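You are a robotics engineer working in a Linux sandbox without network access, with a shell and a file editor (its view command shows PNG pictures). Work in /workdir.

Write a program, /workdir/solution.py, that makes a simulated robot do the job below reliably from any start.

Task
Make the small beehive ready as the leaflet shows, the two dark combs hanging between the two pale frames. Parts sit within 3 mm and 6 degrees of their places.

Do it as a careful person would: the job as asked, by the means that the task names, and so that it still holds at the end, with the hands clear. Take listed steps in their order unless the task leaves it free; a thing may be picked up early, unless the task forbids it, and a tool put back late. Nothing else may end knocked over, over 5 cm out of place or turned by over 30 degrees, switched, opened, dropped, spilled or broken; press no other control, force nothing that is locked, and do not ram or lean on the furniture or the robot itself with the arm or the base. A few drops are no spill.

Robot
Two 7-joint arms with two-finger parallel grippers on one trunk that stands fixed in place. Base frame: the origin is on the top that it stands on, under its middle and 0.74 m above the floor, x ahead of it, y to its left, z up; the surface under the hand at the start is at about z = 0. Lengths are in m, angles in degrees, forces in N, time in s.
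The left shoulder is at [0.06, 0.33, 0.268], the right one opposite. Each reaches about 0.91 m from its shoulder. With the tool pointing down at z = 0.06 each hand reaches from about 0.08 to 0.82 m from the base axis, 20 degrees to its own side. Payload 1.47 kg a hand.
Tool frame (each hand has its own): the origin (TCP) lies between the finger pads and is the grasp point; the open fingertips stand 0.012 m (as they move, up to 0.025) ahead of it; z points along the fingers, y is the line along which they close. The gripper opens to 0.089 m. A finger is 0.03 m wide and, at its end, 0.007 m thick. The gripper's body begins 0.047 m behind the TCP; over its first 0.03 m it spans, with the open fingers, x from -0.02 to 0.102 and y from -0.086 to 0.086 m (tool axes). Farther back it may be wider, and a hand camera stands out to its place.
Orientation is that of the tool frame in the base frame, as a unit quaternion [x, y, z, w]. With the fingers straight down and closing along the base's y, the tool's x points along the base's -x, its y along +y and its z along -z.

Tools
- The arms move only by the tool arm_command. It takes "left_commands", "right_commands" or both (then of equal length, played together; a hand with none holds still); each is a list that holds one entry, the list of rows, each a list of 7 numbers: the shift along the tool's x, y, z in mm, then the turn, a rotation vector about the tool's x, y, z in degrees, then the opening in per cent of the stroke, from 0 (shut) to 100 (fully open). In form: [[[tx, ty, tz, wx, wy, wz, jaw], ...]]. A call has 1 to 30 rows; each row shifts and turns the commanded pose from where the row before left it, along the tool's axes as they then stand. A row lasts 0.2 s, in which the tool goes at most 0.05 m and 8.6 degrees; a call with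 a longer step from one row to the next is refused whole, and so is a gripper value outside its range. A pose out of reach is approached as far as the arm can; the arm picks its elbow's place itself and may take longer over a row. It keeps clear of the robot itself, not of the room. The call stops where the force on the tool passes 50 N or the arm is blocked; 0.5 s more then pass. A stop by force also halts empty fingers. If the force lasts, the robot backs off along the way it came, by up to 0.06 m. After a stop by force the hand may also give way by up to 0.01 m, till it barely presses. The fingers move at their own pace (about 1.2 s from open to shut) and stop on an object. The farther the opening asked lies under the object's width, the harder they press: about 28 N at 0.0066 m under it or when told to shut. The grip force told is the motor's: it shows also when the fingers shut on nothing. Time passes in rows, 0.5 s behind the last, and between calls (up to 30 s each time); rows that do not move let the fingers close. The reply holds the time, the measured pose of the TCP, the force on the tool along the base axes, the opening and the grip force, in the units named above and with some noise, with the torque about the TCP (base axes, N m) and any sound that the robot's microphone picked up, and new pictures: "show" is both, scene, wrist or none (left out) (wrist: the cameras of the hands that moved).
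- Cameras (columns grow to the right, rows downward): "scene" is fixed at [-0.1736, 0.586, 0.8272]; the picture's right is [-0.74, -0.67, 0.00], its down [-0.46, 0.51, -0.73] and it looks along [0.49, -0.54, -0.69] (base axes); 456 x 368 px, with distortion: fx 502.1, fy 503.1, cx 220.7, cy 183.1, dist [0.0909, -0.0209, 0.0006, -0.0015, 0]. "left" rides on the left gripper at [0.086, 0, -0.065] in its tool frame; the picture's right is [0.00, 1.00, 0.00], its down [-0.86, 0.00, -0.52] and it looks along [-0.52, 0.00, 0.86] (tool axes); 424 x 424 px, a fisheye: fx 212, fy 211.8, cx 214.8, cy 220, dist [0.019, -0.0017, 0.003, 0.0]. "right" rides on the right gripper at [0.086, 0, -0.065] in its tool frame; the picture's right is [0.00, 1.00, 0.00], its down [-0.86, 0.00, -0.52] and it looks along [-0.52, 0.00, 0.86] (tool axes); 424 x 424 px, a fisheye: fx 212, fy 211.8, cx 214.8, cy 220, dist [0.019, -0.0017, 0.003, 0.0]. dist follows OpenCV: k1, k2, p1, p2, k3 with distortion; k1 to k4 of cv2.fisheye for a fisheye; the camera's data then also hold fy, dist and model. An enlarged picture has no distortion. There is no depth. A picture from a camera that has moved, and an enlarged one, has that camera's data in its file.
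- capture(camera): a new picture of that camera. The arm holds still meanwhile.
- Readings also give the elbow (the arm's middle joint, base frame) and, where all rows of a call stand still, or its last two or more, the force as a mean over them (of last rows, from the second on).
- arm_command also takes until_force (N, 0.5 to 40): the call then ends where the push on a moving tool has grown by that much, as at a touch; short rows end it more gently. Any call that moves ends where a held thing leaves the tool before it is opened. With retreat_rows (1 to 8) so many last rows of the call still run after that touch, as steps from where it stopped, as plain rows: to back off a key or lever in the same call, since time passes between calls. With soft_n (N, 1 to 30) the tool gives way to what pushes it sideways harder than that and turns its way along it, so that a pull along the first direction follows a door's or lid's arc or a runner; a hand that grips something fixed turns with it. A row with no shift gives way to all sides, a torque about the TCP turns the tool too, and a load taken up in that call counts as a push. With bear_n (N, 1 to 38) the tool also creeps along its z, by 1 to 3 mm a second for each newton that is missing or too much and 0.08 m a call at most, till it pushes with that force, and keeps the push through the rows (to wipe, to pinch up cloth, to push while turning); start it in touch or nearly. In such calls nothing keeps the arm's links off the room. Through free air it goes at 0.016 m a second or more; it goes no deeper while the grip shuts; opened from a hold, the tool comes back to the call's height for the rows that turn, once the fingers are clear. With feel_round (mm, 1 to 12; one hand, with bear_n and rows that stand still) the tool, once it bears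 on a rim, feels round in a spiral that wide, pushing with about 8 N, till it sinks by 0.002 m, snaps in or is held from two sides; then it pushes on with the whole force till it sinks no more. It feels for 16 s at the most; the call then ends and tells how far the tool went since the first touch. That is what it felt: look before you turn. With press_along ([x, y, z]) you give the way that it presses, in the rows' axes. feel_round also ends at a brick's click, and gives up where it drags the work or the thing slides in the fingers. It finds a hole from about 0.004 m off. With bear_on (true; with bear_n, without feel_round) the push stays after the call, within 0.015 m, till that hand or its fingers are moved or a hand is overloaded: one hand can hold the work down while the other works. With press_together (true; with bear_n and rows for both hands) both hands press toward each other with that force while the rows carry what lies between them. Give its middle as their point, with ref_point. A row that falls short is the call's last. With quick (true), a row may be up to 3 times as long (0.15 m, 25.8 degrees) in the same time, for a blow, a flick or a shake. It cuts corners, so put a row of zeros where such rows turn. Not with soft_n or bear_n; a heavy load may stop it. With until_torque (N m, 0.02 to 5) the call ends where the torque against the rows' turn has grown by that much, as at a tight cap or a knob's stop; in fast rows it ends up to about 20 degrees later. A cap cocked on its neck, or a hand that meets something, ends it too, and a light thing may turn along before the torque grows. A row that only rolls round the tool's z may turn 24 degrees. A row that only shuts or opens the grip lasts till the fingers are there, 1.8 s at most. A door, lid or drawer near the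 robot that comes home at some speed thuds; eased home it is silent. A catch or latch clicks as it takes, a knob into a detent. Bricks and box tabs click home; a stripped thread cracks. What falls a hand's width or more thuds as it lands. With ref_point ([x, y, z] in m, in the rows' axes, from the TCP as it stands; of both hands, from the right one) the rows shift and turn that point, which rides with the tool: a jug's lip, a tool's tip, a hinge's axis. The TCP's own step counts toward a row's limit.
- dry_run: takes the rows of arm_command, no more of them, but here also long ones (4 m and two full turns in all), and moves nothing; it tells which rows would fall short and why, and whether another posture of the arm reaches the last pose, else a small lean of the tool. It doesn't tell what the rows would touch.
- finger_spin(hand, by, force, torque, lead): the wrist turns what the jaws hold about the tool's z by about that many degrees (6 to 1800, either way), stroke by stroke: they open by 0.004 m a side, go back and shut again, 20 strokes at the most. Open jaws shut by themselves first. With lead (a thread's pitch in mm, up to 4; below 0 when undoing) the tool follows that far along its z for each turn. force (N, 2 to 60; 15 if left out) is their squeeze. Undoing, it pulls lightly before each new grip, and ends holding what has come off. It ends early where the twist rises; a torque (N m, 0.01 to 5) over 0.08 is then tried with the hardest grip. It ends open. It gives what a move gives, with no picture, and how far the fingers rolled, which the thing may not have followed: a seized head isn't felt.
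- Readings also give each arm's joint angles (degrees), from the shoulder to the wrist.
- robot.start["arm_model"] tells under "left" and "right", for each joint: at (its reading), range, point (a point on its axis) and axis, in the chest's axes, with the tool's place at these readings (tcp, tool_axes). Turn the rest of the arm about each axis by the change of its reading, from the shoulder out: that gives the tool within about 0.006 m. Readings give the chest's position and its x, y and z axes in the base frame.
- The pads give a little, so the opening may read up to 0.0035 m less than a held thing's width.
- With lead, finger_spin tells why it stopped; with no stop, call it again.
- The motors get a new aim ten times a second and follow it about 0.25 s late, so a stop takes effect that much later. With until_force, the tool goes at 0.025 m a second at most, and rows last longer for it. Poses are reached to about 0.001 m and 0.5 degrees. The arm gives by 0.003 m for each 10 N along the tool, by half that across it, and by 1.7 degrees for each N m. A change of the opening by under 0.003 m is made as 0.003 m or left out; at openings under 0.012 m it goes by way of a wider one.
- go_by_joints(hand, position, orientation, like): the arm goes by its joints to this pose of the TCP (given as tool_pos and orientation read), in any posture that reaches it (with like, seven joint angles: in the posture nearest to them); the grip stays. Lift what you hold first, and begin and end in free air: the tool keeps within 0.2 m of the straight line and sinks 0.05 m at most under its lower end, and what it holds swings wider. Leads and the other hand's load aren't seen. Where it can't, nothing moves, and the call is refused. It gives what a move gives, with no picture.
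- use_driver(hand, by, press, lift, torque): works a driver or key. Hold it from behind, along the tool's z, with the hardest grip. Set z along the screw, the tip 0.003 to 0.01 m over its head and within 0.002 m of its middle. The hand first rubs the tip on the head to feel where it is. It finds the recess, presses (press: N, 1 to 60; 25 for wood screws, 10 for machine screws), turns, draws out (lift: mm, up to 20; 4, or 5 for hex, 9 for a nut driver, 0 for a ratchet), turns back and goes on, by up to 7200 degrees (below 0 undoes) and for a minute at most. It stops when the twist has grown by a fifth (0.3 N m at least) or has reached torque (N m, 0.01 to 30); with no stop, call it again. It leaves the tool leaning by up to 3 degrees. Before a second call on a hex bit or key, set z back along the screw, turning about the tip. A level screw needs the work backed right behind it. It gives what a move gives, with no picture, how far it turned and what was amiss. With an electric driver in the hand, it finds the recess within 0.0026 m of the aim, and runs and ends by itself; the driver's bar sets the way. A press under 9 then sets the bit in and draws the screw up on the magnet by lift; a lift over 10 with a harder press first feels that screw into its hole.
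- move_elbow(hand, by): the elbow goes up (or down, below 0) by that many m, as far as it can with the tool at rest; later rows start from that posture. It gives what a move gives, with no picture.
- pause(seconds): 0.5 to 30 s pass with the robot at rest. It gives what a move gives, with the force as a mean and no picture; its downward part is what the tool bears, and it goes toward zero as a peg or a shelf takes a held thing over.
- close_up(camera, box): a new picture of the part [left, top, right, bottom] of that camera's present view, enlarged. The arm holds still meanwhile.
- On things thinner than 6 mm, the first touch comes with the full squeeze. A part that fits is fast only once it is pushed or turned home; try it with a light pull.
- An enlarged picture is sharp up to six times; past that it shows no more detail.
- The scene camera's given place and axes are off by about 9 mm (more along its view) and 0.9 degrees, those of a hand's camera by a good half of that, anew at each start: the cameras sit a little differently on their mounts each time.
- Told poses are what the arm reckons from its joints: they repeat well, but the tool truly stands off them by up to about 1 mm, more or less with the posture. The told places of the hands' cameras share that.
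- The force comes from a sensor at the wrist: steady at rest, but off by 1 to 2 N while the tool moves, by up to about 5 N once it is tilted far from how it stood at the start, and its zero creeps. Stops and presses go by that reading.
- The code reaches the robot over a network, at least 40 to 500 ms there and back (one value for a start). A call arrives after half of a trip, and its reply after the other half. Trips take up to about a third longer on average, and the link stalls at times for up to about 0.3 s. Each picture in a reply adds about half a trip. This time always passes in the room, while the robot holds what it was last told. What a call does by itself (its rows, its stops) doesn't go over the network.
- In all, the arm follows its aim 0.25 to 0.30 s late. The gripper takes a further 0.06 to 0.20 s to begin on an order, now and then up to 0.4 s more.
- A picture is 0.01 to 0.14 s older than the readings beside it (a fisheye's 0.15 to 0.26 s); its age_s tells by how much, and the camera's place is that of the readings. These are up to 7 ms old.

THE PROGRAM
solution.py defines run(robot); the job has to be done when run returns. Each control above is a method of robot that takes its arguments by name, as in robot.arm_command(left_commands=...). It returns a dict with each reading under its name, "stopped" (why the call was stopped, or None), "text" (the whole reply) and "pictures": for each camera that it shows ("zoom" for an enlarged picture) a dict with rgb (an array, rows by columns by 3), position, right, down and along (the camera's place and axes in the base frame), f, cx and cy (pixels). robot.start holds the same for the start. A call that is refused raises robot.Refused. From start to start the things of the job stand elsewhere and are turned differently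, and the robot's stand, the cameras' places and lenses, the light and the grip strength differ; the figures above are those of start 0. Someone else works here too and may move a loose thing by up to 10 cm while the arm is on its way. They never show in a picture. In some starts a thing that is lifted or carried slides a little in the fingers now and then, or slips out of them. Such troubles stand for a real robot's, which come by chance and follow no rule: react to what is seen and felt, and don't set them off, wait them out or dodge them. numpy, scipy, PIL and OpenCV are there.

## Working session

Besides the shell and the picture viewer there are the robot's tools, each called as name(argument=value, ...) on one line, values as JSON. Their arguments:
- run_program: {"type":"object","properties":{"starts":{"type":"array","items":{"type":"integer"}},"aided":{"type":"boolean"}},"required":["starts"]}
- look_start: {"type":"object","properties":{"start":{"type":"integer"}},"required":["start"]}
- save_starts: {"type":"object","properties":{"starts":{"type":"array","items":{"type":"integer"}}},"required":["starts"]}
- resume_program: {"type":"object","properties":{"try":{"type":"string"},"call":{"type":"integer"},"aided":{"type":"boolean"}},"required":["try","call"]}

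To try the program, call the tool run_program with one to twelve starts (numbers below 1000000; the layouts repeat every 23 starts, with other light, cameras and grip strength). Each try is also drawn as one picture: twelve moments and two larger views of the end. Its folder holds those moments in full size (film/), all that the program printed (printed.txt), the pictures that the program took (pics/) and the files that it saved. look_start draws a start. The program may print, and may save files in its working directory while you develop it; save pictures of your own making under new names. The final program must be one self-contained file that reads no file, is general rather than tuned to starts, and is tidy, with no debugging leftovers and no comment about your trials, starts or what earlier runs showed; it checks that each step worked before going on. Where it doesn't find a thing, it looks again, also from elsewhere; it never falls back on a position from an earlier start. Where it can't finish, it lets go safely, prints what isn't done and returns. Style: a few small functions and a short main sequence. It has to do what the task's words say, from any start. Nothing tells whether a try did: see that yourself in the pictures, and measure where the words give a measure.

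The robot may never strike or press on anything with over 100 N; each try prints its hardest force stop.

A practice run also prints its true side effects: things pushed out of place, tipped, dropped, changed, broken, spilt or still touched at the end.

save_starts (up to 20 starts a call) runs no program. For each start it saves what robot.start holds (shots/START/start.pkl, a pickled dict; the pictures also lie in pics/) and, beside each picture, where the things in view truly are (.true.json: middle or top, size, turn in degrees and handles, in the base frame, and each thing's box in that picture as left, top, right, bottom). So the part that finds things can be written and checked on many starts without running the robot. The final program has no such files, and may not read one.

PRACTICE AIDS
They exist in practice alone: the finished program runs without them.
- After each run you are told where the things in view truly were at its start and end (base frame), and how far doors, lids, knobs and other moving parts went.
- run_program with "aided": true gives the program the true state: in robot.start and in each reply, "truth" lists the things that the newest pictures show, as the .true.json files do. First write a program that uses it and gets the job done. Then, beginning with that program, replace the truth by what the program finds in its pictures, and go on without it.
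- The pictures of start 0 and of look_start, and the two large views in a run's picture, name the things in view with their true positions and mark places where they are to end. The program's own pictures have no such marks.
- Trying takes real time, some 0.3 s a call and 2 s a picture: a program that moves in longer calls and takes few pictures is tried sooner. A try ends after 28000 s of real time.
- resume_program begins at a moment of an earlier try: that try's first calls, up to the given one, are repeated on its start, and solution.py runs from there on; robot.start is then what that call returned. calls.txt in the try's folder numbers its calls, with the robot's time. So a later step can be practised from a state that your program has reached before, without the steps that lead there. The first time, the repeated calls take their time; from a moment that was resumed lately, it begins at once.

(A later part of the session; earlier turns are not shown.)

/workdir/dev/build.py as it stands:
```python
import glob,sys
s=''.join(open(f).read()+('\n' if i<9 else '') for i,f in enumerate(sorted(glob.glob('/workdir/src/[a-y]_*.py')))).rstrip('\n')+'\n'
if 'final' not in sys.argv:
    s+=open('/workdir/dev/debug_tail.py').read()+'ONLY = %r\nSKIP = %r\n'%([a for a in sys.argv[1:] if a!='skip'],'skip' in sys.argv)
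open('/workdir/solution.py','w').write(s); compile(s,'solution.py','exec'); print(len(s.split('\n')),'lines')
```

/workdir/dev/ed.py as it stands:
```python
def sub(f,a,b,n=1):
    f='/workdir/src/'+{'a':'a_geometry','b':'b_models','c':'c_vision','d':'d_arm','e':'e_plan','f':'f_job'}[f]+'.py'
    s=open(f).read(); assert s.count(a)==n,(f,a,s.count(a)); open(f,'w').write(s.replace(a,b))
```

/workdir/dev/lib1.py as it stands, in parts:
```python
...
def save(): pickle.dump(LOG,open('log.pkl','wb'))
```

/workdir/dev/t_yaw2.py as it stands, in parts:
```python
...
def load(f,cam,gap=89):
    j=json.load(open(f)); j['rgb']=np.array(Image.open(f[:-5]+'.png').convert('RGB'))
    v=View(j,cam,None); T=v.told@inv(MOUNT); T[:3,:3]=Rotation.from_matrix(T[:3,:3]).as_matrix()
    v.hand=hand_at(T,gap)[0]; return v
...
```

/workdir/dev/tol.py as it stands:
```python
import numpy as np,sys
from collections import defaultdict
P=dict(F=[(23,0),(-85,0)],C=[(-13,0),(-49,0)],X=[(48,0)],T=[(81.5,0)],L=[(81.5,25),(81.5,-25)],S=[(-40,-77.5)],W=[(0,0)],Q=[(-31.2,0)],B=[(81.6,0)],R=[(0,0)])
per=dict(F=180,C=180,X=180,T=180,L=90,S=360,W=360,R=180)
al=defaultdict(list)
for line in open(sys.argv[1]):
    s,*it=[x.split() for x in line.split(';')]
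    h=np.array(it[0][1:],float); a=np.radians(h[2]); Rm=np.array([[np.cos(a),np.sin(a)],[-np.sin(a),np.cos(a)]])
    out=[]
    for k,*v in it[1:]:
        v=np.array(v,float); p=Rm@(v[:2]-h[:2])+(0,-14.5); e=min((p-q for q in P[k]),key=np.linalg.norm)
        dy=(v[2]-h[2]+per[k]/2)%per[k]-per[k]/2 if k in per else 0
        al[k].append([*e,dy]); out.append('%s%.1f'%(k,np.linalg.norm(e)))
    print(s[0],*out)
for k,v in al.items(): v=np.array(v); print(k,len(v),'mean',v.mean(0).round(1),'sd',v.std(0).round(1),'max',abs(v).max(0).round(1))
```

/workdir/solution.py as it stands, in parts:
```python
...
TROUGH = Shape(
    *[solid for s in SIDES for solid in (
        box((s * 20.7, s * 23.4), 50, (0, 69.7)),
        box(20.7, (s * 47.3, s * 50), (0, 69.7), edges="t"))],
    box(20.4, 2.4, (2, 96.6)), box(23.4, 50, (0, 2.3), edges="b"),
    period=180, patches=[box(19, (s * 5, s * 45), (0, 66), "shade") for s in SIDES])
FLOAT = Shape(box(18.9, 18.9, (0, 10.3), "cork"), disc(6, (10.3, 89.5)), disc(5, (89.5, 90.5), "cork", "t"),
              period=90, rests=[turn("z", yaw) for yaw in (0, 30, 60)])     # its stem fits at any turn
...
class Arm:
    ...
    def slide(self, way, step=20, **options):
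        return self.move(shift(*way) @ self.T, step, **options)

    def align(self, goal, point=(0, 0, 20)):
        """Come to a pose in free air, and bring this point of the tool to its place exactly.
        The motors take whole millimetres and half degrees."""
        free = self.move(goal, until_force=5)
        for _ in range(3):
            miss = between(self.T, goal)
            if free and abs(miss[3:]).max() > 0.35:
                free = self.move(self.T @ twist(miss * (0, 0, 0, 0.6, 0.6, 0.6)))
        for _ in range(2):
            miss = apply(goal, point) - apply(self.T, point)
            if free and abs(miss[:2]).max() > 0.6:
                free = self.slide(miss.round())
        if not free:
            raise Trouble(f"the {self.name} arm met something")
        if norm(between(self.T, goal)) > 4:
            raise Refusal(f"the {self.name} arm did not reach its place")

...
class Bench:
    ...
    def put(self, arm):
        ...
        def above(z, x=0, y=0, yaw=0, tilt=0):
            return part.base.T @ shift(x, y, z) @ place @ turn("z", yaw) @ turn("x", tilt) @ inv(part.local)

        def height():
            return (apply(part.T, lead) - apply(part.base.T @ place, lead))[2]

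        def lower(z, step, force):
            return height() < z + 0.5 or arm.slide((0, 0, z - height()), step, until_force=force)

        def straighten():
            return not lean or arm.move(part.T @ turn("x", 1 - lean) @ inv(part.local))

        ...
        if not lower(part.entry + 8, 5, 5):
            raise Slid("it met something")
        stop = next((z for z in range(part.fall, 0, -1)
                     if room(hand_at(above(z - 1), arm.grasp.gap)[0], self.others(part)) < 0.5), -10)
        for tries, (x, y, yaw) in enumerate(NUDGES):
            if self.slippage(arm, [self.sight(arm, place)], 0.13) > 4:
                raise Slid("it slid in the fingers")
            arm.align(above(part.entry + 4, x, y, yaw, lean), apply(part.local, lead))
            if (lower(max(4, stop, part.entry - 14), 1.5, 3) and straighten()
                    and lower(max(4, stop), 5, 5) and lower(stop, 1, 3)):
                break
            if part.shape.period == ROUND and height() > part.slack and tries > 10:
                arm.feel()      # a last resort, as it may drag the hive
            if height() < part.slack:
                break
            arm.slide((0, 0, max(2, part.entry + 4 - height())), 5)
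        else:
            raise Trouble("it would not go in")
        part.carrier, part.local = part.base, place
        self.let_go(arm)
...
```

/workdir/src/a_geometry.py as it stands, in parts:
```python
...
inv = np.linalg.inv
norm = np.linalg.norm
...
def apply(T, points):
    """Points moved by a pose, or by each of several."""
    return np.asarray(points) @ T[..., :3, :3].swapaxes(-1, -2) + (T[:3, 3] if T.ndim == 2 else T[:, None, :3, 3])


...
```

View /workdir/pics/a.png

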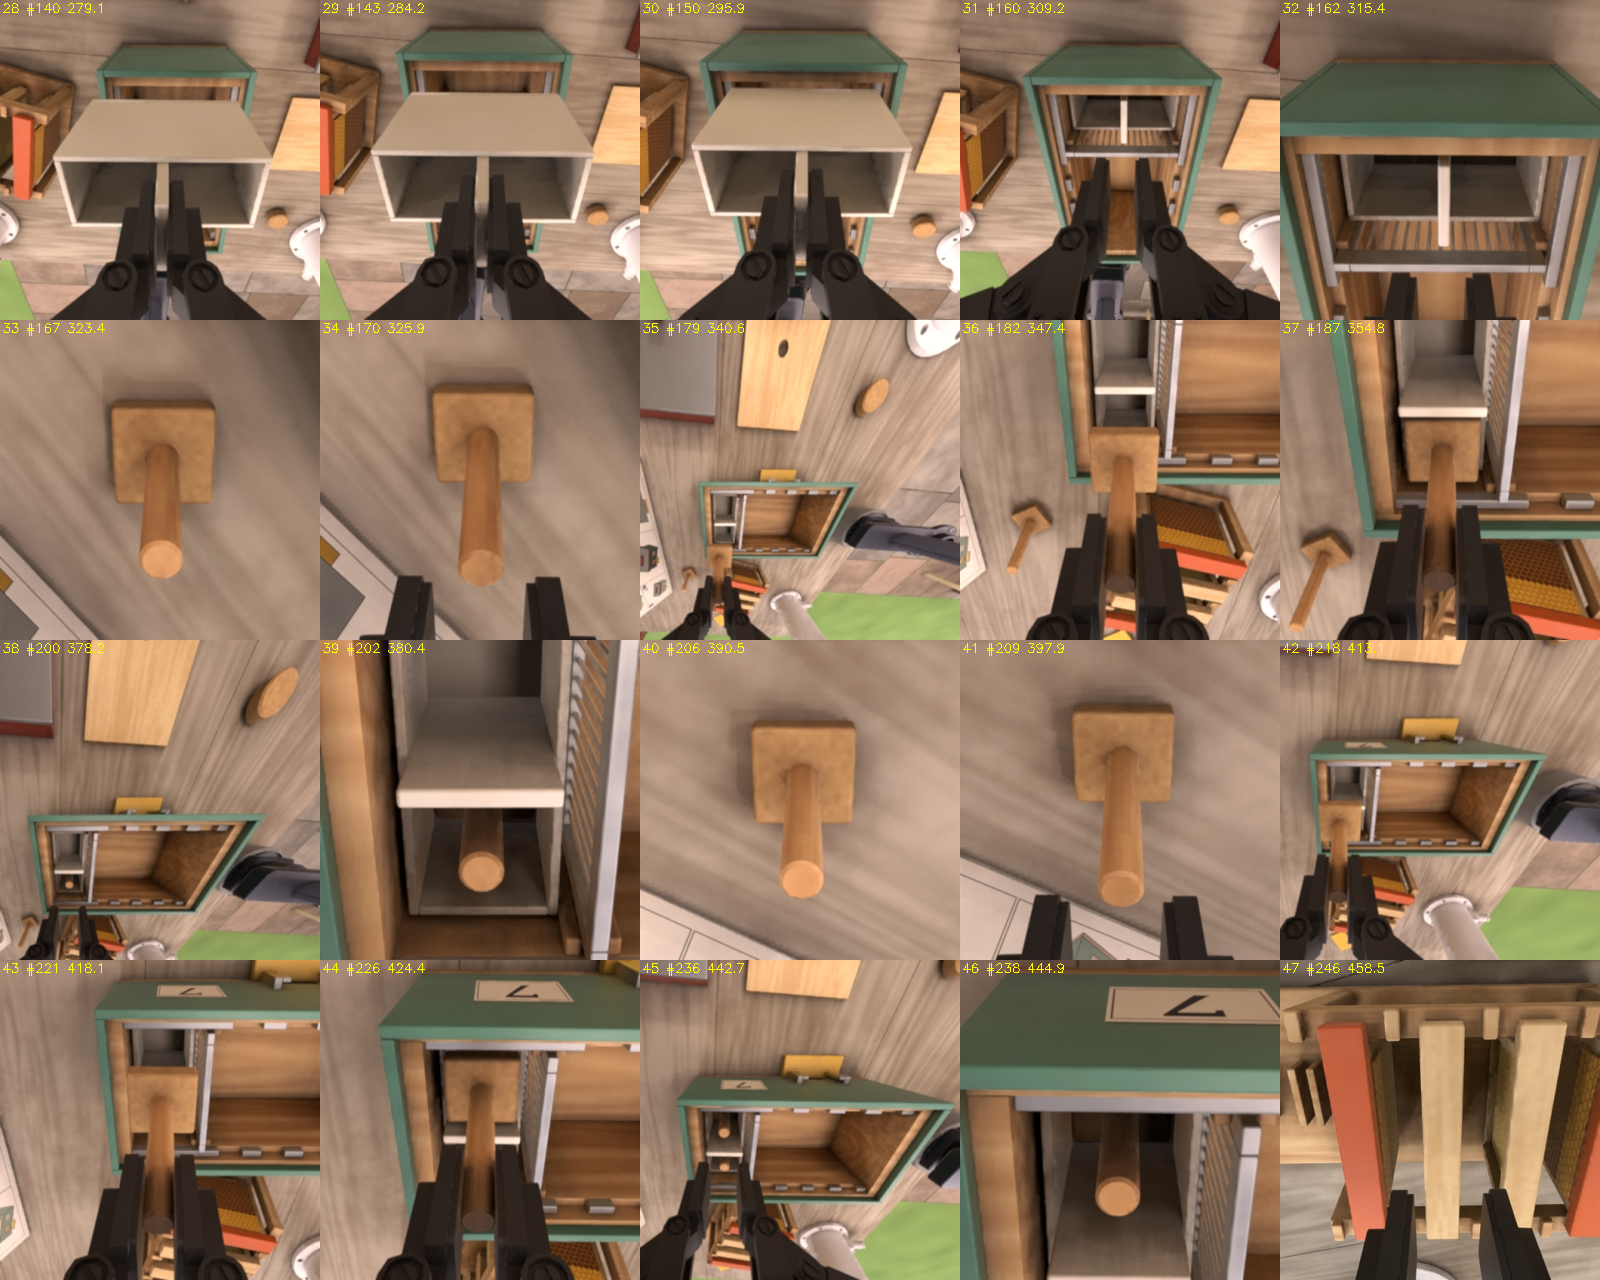

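```bash
cd /workdir/dev; python3 tol.py end37.txt | tail -22; grep -n "===== float" -A75 ../runs/039_start237/log.txt | grep -v "fit#" | cut -c1-170 | sed -n 14,42p; ls ../runs/*/log.txt | wc -l
```

```text
212 F1.0 C0.4 C0.4 F1.1 X1.3 S0.3 T0.8 L1.3 L2.9 W0.6 Q1.8 B0.7 R0.6
213 F0.7 C0.6 C0.5 F0.6 T1.5 L2.5 W0.3 B2.5 R0.9
214 W0.1 Q1.0 B0.6 R0.1
215 F0.6 C1.1 C1.1 F0.9 X0.2 S0.6 T0.3 L0.6 L1.5 W1.1 B1.6 R1.5
216 F0.7 C1.9 C1.4 F1.1 X1.7 S1.2 T1.7 L2.2 L1.3 W0.9 Q1.3 R1.5
217 F1.3 C0.8 C1.7 F1.1 X1.6 S0.5 T0.5 L1.1 L1.8 W0.6 Q1.2 B1.5 R0.6
218 F0.5 C0.6 C0.5 F1.7 S2.0 T0.4 L2.0 W0.7 B1.7 R1.3
219 F0.5 C1.0 C0.8 F0.5 S1.3 T0.8 L0.7 W1.8 Q3.0 R1.2
220 C0.6 T0.8 L0.3 W0.2 B1.6 R2.1
222 F1.1 C0.6 C0.3 F1.2 X0.2 S0.3 T0.3 L1.6 L0.8 W0.9 Q1.3 R0.9
223 F1.1 C0.7 S1.0 T1.3 W0.6 R0.6
225 F1.2 C0.9 C0.7 F1.4 X1.1 S0.6 T0.9 L2.1 L0.8 W1.3 Q3.3 B1.9 R1.3
F 19 mean [ 0.2  0.3 -0.2] sd [0.6 0.7 0.4] max [1.2 1.3 1. ]
C 20 mean [ 0.1 -0.3 -0.1] sd [0.6 0.7 0.3] max [1.1 1.7 1. ]
X 6 mean [ 0.1 -0.7  0.2] sd [0.6 0.7 0.4] max [1.3 1.7 1. ]
S 9 mean [-0.  -0.4 -0.2] sd [0.7 0.5 0.4] max [1.5 1.3 1. ]
T 11 mean [-0.  -0.1 -0.2] sd [0.8 0.5 0.4] max [1.7 1.1 1. ]
L 16 mean [ 0.2 -0.3 -0.1] sd [1.1 1.2 0.7] max [2.2 2.  1. ]
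W 12 mean [ 0.1 -0.2 -0.2] sd [0.6 0.6 0.4] max [1.2 1.5 1. ]
Q 7 mean [-0.1 -0.1  0. ] sd [1.3 1.5 0. ] max [2.1 2.6 0. ]
B 8 mean [-0.1 -0.6  0. ] sd [1.1 1.1 0. ] max [1.8 2.1 0. ]
R 12 mean [ 0.   0.2 -0.2] sd [0.4 1.1 0.4] max [1.  2.1 1. ]
240- 308.7     l ar 13 5 [ 233.3  186.3  186.7  -73.9    0.2 -180. ] gap 12.0 F [-0.3  0.  -0.2]  
251- 312.5     l ar 1 5 [ 232.7  186.3  182.5  -73.8    0.2 -180. ] gap 12.0 F [-0.7 -0.3 -0.3]  
252- 315.8     l ar 12 3 [ 232.3  186.2  164.   -73.9    0.2 -180. ] gap 12.0 F [-0.4 -0.4  0. ]  
253- 318.8     l ar 10 5 [ 232.6  186.5  114.9  -73.7   -0.1 -179.8] gap 12.0 F [-0.2  0.  -0.3]  
254- 320.9     l ar 15 3 [ 233.   186.1  111.4  -73.7   -0.1 -179.8] gap 12.0 F [-0.5 -0.2  0. ]  STOP row 6 (left hand): touch
255- 322.5     l ar 1  [ 233.   186.   111.3  -73.7   -0.1 -179.8] gap 20.7 F [-0.3 -0.4 -0.2]  
256- 324.5     l ar 5  [ 232.8  186.4  135.3  -73.7   -0.3 -179.8] gap 20.7 F [-0.3  0.3  0. ]  
257- 326.2     l ar 4  [ 232.1  186.8  195.8  -73.7   -0.3 -179.8] gap 20.7 F [-0.6 -0.5 -0.1]  
266- 330.2 done float [-1.5 -0.9  0.4 -0.3 -0.  -0.3]
267: 330.2 ===== float [482.5 595.9  -1.1  59.3   0.    0. ]
268- 330.2 -- pick left float grasp(w12 c0)
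269- 333.2     l ar 1  [ 232.   186.7  195.4  -73.7   -0.1 -179.8] gap 20.7 F [-0.5 -0.4 -0.1]  
270- 336.5     l go 0  [ 483.1  595.2  179.7  -30.7    0.  -179.9] gap 20.7 F [-0.4 -0.3  0. ] [-32   8   0 115   0  56 -63] 
272- 341.3     l ar 3  [ 483.8  595.7  135.3  -30.7    0.  -179.9] gap 20.7 F [-0.3 -0.1  0.1]  
281- 345.8     l ar 1 5 [482.6 596.4 119.4 -30.4   0.1 179.7] gap 20.7 F [-0.5 -0.2  0.1]  
282- 346.9     l ar 1  [484.1 594.8 118.4 -30.3   0.7 179.8] gap 20.7 F [-0.7 -0.3 -0.1]  
283- 349.6     l ar 9 4 [483.1 595.   94.1 -30.3   0.7 179.8] gap 20.7 F [-0.3  0.1 -0.1]  
284- 351.4     l ar 1  [482.7 595.1  93.8 -30.3   0.7 179.8] gap 12.0 F [-0.1 -0.2 -0.2]  
285- 353.7     l ar 7  [482.7 595.1 118.1 -30.3   0.7 179.8] gap 12.0 F [-0.3 -0.2 -0.4]  
286- 356.9     l ar 11  [482.6 595.8 248.9 -30.3   0.7 179.8] gap 12.0 F [-0.1 -0.3 -0.3]  
287- 359.6     l go 0  [ 255.9  148.2  260.7  -74.5    0.5 -179.9] gap 12.0 F [-0.8 -0.3 -0.5] [ 44 -42   0 147   0  76 -31] 
292- 363.3     l ar 1  [246.6 138.8 248.7 -74.2   0.5 179.9] gap 12.0 F [-0.5 -0.3 -0.1]  
303- 367.3     l ar 1 5 [ 247.4  138.2  248.6  -73.7    0.8 -179.7] gap 12.0 F [-0.3 -0.3 -0.1]  
304- 368.4     l ar 1  [ 245.7  138.3  248.5  -73.7    0.7 -179.7] gap 12.0 F [-0.3 -0.3 -0.4]  
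305- 371.7     l ar 13 5 [ 246.2  137.7  202.4  -73.6    0.7 -179.5] gap 12.0 F [ 0.6 -0.1  0.1]  STOP row 12 (left hand): touch
306- 371.7 TROUBLE it met something
307- 373.8     l ar 6  [ 246.1  137.9  226.6  -73.7    0.7 -179.7] gap 12.0 F [-0.5 -0.2 -0.3]  
308- 375.2     l ar 2  [ 246.1  137.6  248.8  -73.7    0.7 -179.7] gap 12.0 F [-0.4 -0.2  0.2]  
309- 377.2     l go 0  [256.6 149.1 259.1 -73.7   0.6 179.8] gap 12.0 F [-0.6 -0.2 -0.3] [ 43 -42   0 147   0  76 -31] 
143
```

```bash
cd /workdir/dev; cat acc.py | head -40; grep -n "FLOAT" ../src/e_plan.py; ls -d ../runs/03[0-6]_* | tr '\n' ' '
```

```text
"""logged results against the truth, in tool axes"""
from logs import *
import collections
NM={'pale frame':'foundation frame','comb':'comb frame','float':'cork float','roof':'hive roof','hive':'hive box'}
for r in sys.argv[1:]:
  res=collections.defaultdict(list); print('run',r)
  for d in sorted(glob.glob('/workdir/runs/%03d_*'%int(r))):
    L=pickle.load(open(d+'/log.pkl','rb')); G=collections.defaultdict(list)
    for f in L['fits']:
        if not f['effort'] and len(f['views'])<=2: G[tuple(f['views']),f['name']].append(f)
    for (vs,name),fs in G.items():
        f=fs[0] if len(fs)<2 or not fs[1]['share']-.1>fs[0]['share'] else fs[1]
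        v=L['views'][vs[-1]]; tr=[t for t in v['truth'] or [] if t['name']==NM.get(name,name)]
        if not tr or not f['share']>.4: continue
        m=apply(f['T'],globals()[f['shape']].middle); c=min((np.multiply(t['centre'],1000) for t in tr),key=lambda c:norm(c-m))
        if norm(c-m)>8: continue
        kind='held%d'%len(vs) if f['axes'] is not None else 'base' if not f['spread'][3] else 'check' if tuple(f['spread'])==(3,3,3,2,2,2) else 'take'
        if kind=='take' and len(vs)==1: continue
        if name=='hive': kind='fish' if v['picture'].get('model')=='fisheye' else 'zoom'
        res[name.split()[-1],kind].append([*(c-m)@v['T'][:3,:3],f['share']])
  for k in sorted(res):
    if k[1] in os.environ.get('KINDS','held1 take fish zoom base check'):
        a=np.array(res[k]); print('  %-9s %-6s n=%3d'%(*k,len(a)),'mean',a[:,:3].mean(0).round(1),'sd',a[:,:3].std(0).round(1),'share %.2f'%a[:,3].mean())
161:    FLOAT: grasps((0, 0, 90), 12, 20, (0, 90, 180, 270), (0, 12, 24), aside=5),
../runs/030_start20 ../runs/030_start21 ../runs/030_start52 ../runs/030_start53 ../runs/030_start63 ../runs/030_start68 ../runs/031_start52 ../runs/031_start53 ../runs/031_start63 ../runs/031_start68 ../runs/032_start0 ../runs/032_start1 ../runs/032_start10 ../runs/032_start11 ../runs/032_start12 ../runs/032_start13 ../runs/032_start2 ../runs/032_start3 ../runs/032_start4 ../runs/032_start5 ../runs/032_start8 ../runs/032_start9 ../runs/033_start100 ../runs/033_start101 ../runs/033_start102 ../runs/033_start103 ../runs/033_start104 ../runs/033_start105 ../runs/033_start106 ../runs/033_start107 ../runs/033_start108 ../runs/033_start109 ../runs/033_start110 ../runs/033_start111 ../runs/034_start106 ../runs/034_start112 ../runs/034_start113 ../runs/034_start114 ../runs/034_start115 ../runs/034_start116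 ../runs/034_start117 ../runs/034_start118 ../runs/034_start119 ../runs/034_start120 ../runs/034_start121 ../runs/034_start122 ../runs/035_start123 ../runs/035_start124 ../runs/035_start125 ../runs/035_start126 ../runs/035_start127 ../runs/035_start128 ../runs/035_start129 ../runs/035_start130 ../runs/035_start131 ../runs/035_start132 ../runs/035_start133 ../runs/035_start134 ../runs/036_start135 ../runs/036_start136 ../runs/036_start137 ../runs/036_start138 ../runs/036_start139 ../runs/036_start140 ../runs/036_start141 ../runs/036_start142 ../runs/036_start143 ../runs/036_start144 ../runs/036_start152 ../runs/036_start155 
```

```bash
cd /workdir/dev; cat > t_drift.py <<'E'
import glob,re,sys,numpy as np
from scipy.spatial.transform import Rotation as R
for name,lever in (('float',96),('feeder trough',90),('queen cage',50),('feed bung',20)):
  out=[]
  for f in sorted(glob.glob('/workdir/runs/03[2-69]_*/log.txt')):
    for sec in open(f).read().split('=====')[1:]:
        if not sec.startswith(' '+name) or 'done '+name not in sec: continue
        M=[(m[0],m[1],np.array(m[2].split(),float),float(m[3]),m[4]) for m in re.findall(r' [lr] ar (\d+) ([\d.]*) \[([^\]]*)\] gap ([\d.]+)(.*)',sec)]
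        k=max((i for i,m in enumerate(M) if m[1]=='3' and i+1<len(M) and M[i+1][3]>m[3]+2),default=None)
        if k is None: continue
        j=k
        while j>k-2 and M[j-1][1] in('3','5') and int(M[j-1][0])>1: j-=1
        P=lambda m:m[2][:3]+R.from_euler('ZYX',m[2][3:],degrees=True).apply([0,0,lever])
        A=R.from_euler('z',M[k][2][3],degrees=True).inv()
        out.append([*A.apply(P(M[k-1])-P(M[j-1]))[:2],*A.apply(P(M[k])-P(M[j-1]))[:2]])
  a=np.array(out); print(name,len(a),'before last step sd',a[:,:2].std(0).round(2),'at touch sd',a[:,2:].std(0).round(2),'mean',a[:,2:].mean(0).round(2),'max',abs(a).max(0).round(1),'>1.5mm: %.0f%%'%(100*np.mean(np.linalg.norm(a[:,2:],axis=1)>1.5)))
E
./py t_drift.py; KINDS="held1 base check" ./py acc.py 35 36 2>&1 | grep -E "run|float|trough"; grep -h "done float" ../runs/03[3-6]_*/log.txt | sed 's/.*\[//;s/\]//' | python3 -c "
import sys,numpy as np
a=np.array([l.split() for l in sys.stdin],float); print(len(a),a[:,:3].std(0).round(2),np.percentile(np.linalg.norm(a[:,:2],axis=1),[50,90,97,100]))"
```

```text
float 92 before last step sd [0.47 0.49] at touch sd [0.51 0.53] mean [0.05 0.09] max [1.4 1.4 1.7 1.4] >1.5mm: 2%
feeder trough 46 before last step sd [0.67 0.54] at touch sd [0.6  0.57] mean [0.05 0.09] max [1.7 1.5 1.4 1.5] >1.5mm: 4%
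queen cage 25 before last step sd [0.34 0.34] at touch sd [0.4 0.4] mean [ 0.26 -0.01] max [0.7 0.9 1.1 1.3] >1.5mm: 0%
feed bung 40 before last step sd [0.28 0.3 ] at touch sd [0.32 0.28] mean [0.06 0.  ] max [1.  0.7 0.9 0.7] >1.5mm: 0%
run 35
88 [0.72 0.69 0.48] [0.78102497 1.45955436 2.02333847 2.62488095]
```

```bash
cd /workdir/dev; cat > chk2.py <<'E'
import glob,sys,json,numpy as np,cv2
from PIL import Image
run=sys.argv[1]; k=int(sys.argv[2]); ims=[]
for d in sorted(glob.glob('/workdir/runs/%s_start*'%run)):
    fs=sorted(glob.glob(d+'/pics/*.json'),key=lambda f:int(f.split('/')[-1].split('_')[0]))[3:]
    P=[np.array(json.load(open(f))['position']) for f in fs]
    pairs=[i for i in range(len(fs)-1) if np.linalg.norm(P[i]-P[i+1])<.0004]
    f=fs[pairs[-k]][:-4]+'png'; im=cv2.resize(np.array(Image.open(f).convert('RGB')),(400,400),interpolation=cv2.INTER_AREA)
    cv2.putText(im,'%s %s (%d checks)'%(d.split('start')[1],f.split('/')[-1][:-4],len(pairs)),(4,16),0,0.55,(255,255,0),2); ims.append(im)
W=np.zeros((1200,1600,3),np.uint8)
for n,i in enumerate(ims): W[n//4*400:n//4*400+400,n%4*400:n%4*400+400]=i
Image.fromarray(W).save('/workdir/pics/a.png')
E
python3 chk2.py 040 5
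cat > /tmp/e.py <<'E'
from ed import sub
sub('d','''    def align(self, goal, point=(0, 0, 20)):
        """Come to a pose in free air, and bring this point of the tool to its place exactly.
        The motors take whole millimetres and half degrees."""
''','''    def centre(self, goal, point, **options):
        """Shift this point of the tool to where it is at the goal. Tells whether nothing stopped the arm."""
        for _ in range(2):
            miss = apply(goal, point) - apply(self.T, point)
            if abs(miss[:2]).max() > 0.6 and not self.slide(miss.round(), **options):
                return False
        return True

    def align(self, goal, point=(0, 0, 20)):
        """Come to a pose in free air, and bring this point of the tool to its place exactly.
        The motors take whole millimetres and half degrees."""
''')
sub('d','''        for _ in range(2):
            miss = apply(goal, point) - apply(self.T, point)
            if free and abs(miss[:2]).max() > 0.6:
                free = self.slide(miss.round())
        if not free:
''','''        if not (free and self.centre(goal, point)):
''')
sub('f','''            if (lower(max(4, stop, part.entry - 14), 1.5, 3) and straighten()
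                    and lower(max(4, stop), 5, 5) and lower(stop, 1, 3)):
                break
''','''            if lower(max(4, stop, part.entry - 14), 1.5, 3) and straighten() and lower(max(4, stop), 5, 5):
                if part.shape in (TROUGH, FLOAT):     # they have play, and the tool drifts on the way down
                    arm.centre(above(height(), x, y), apply(part.local, lead), until_force=3)
                if lower(stop, 1, 3):
                    break
''')
E
./py /tmp/e.py; python3 build.py final; awk 'length>120' ../solution.py; diff ../old/solution_040.py ../solution.py
```

```text
1751 lines
870a871,878
>     def centre(self, goal, point, **options):
>         """Shift this point of the tool to where it is at the goal. Tells whether nothing stopped the arm."""
>         for _ in range(2):
>             miss = apply(goal, point) - apply(self.T, point)
>             if abs(miss[:2]).max() > 0.6 and not self.slide(miss.round(), **options):
>                 return False
>         return True
> 
879,883c887
<         for _ in range(2):
<             miss = apply(goal, point) - apply(self.T, point)
<             if free and abs(miss[:2]).max() > 0.6:
<                 free = self.slide(miss.round())
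<         if not free:
---
>         if not (free and self.centre(goal, point)):
1576,1578c1580,1584
<             if (lower(max(4, stop, part.entry - 14), 1.5, 3) and straighten()
<                     and lower(max(4, stop), 5, 5) and lower(stop, 1, 3)):
<                 break
---
>             if lower(max(4, stop, part.entry - 14), 1.5, 3) and straighten() and lower(max(4, stop), 5, 5):
>                 if part.shape in (TROUGH, FLOAT):     # they have play, and the tool drifts on the way down
>                     arm.centre(above(height(), x, y), apply(part.local, lead), until_force=3)
>                 if lower(stop, 1, 3):
>                     break
```

View /workdir/pics/a.png

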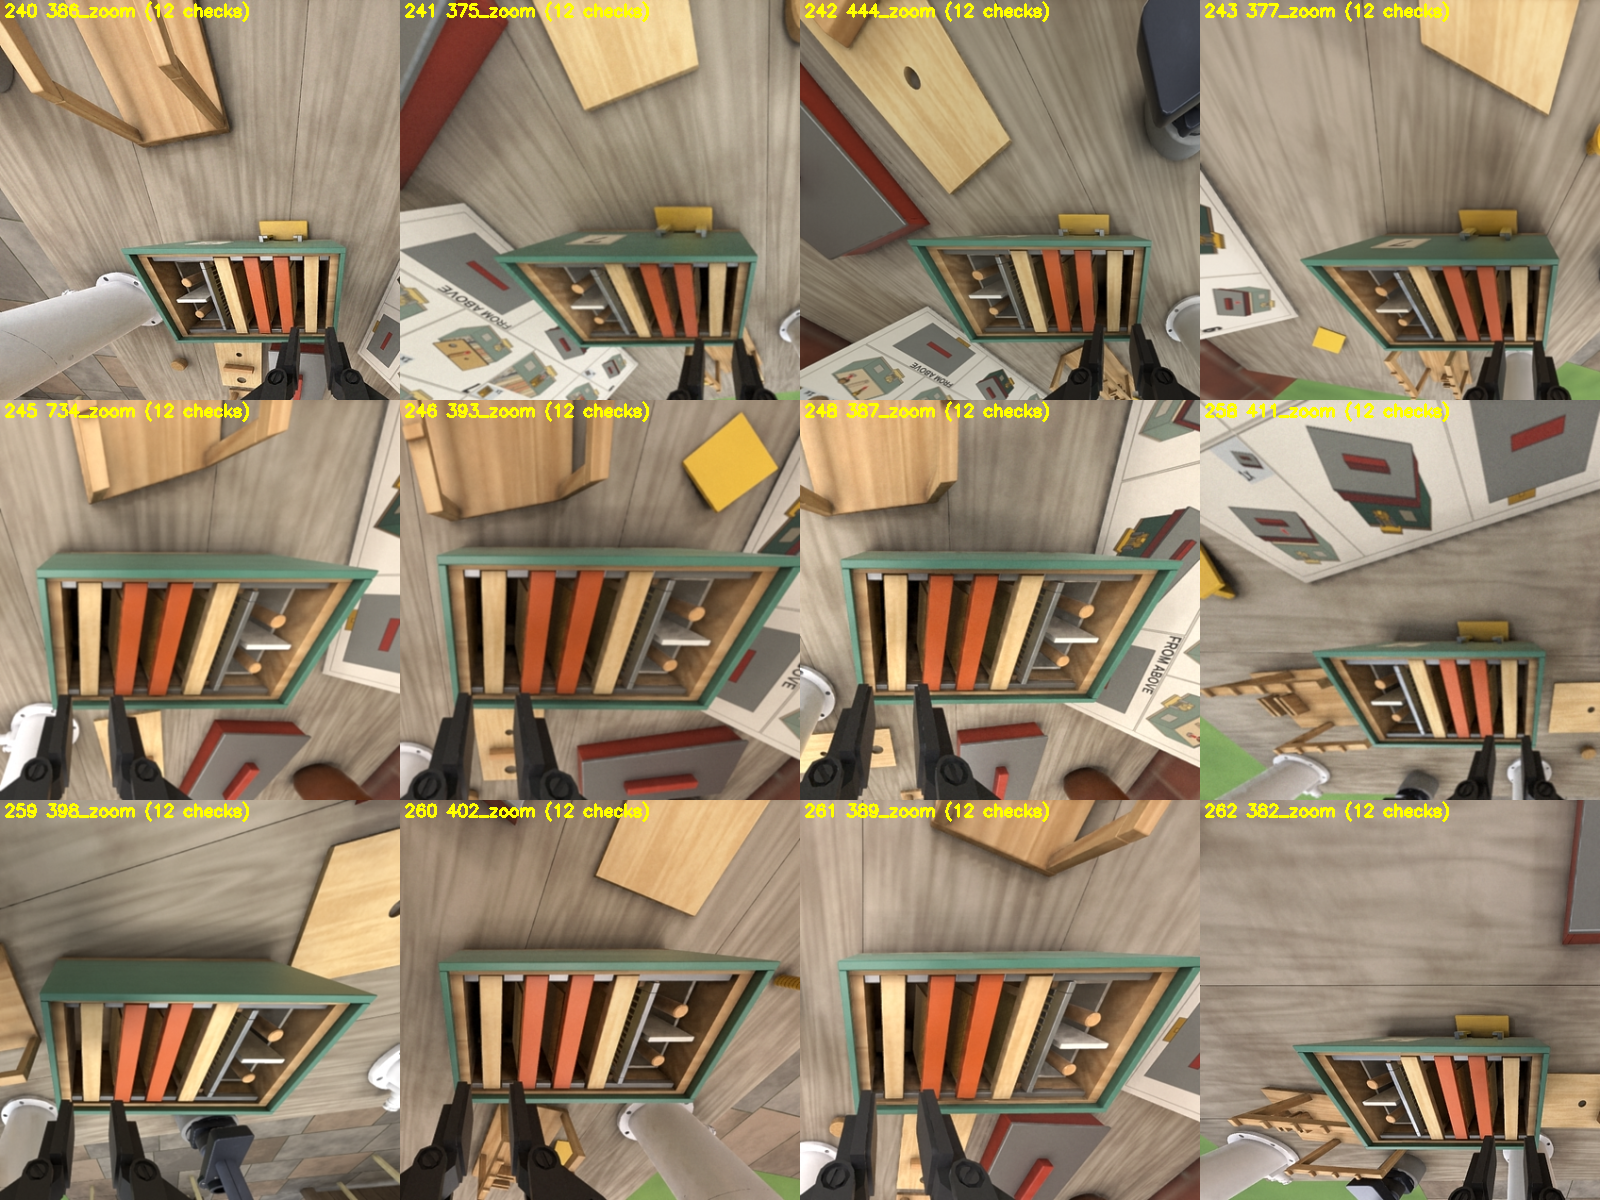

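```bash
cd /workdir; cp solution.py old/solution_041.py; cp -r src old/src_041; ls -l --time-style=+%H:%M old/solution_03[78].py old/solution_04*.py | awk '{print $6,$7}'; for r in 036 037 038 039 040; do echo $r $(stat -c %y runs/${r}_*/film.png | cut -c12-16 | sort | tr '\n' ' '); done; python3 -m pyflakes solution.py 2>&1 | head
```

```text
04:56 old/solution_037.py
06:00 old/solution_038.py
07:19 old/solution_040.py
08:29 old/solution_041.py
036 00:00 00:00 00:00 00:00 00:00 00:00 00:00 00:00 00:00 00:00 00:00 00:00
037 00:00 00:00 00:00 00:00 00:00 00:00 00:00 00:00 00:00 00:00 00:00 00:00
038 00:00 00:00 00:00 00:00 00:00 00:00 00:00 00:00 00:00 00:00 00:00 00:00
039 00:00
040 00:00 00:00 00:00 00:00 00:00 00:00 00:00 00:00 00:00 00:00 00:00 00:00
python3.13: No module named pyflakes
```

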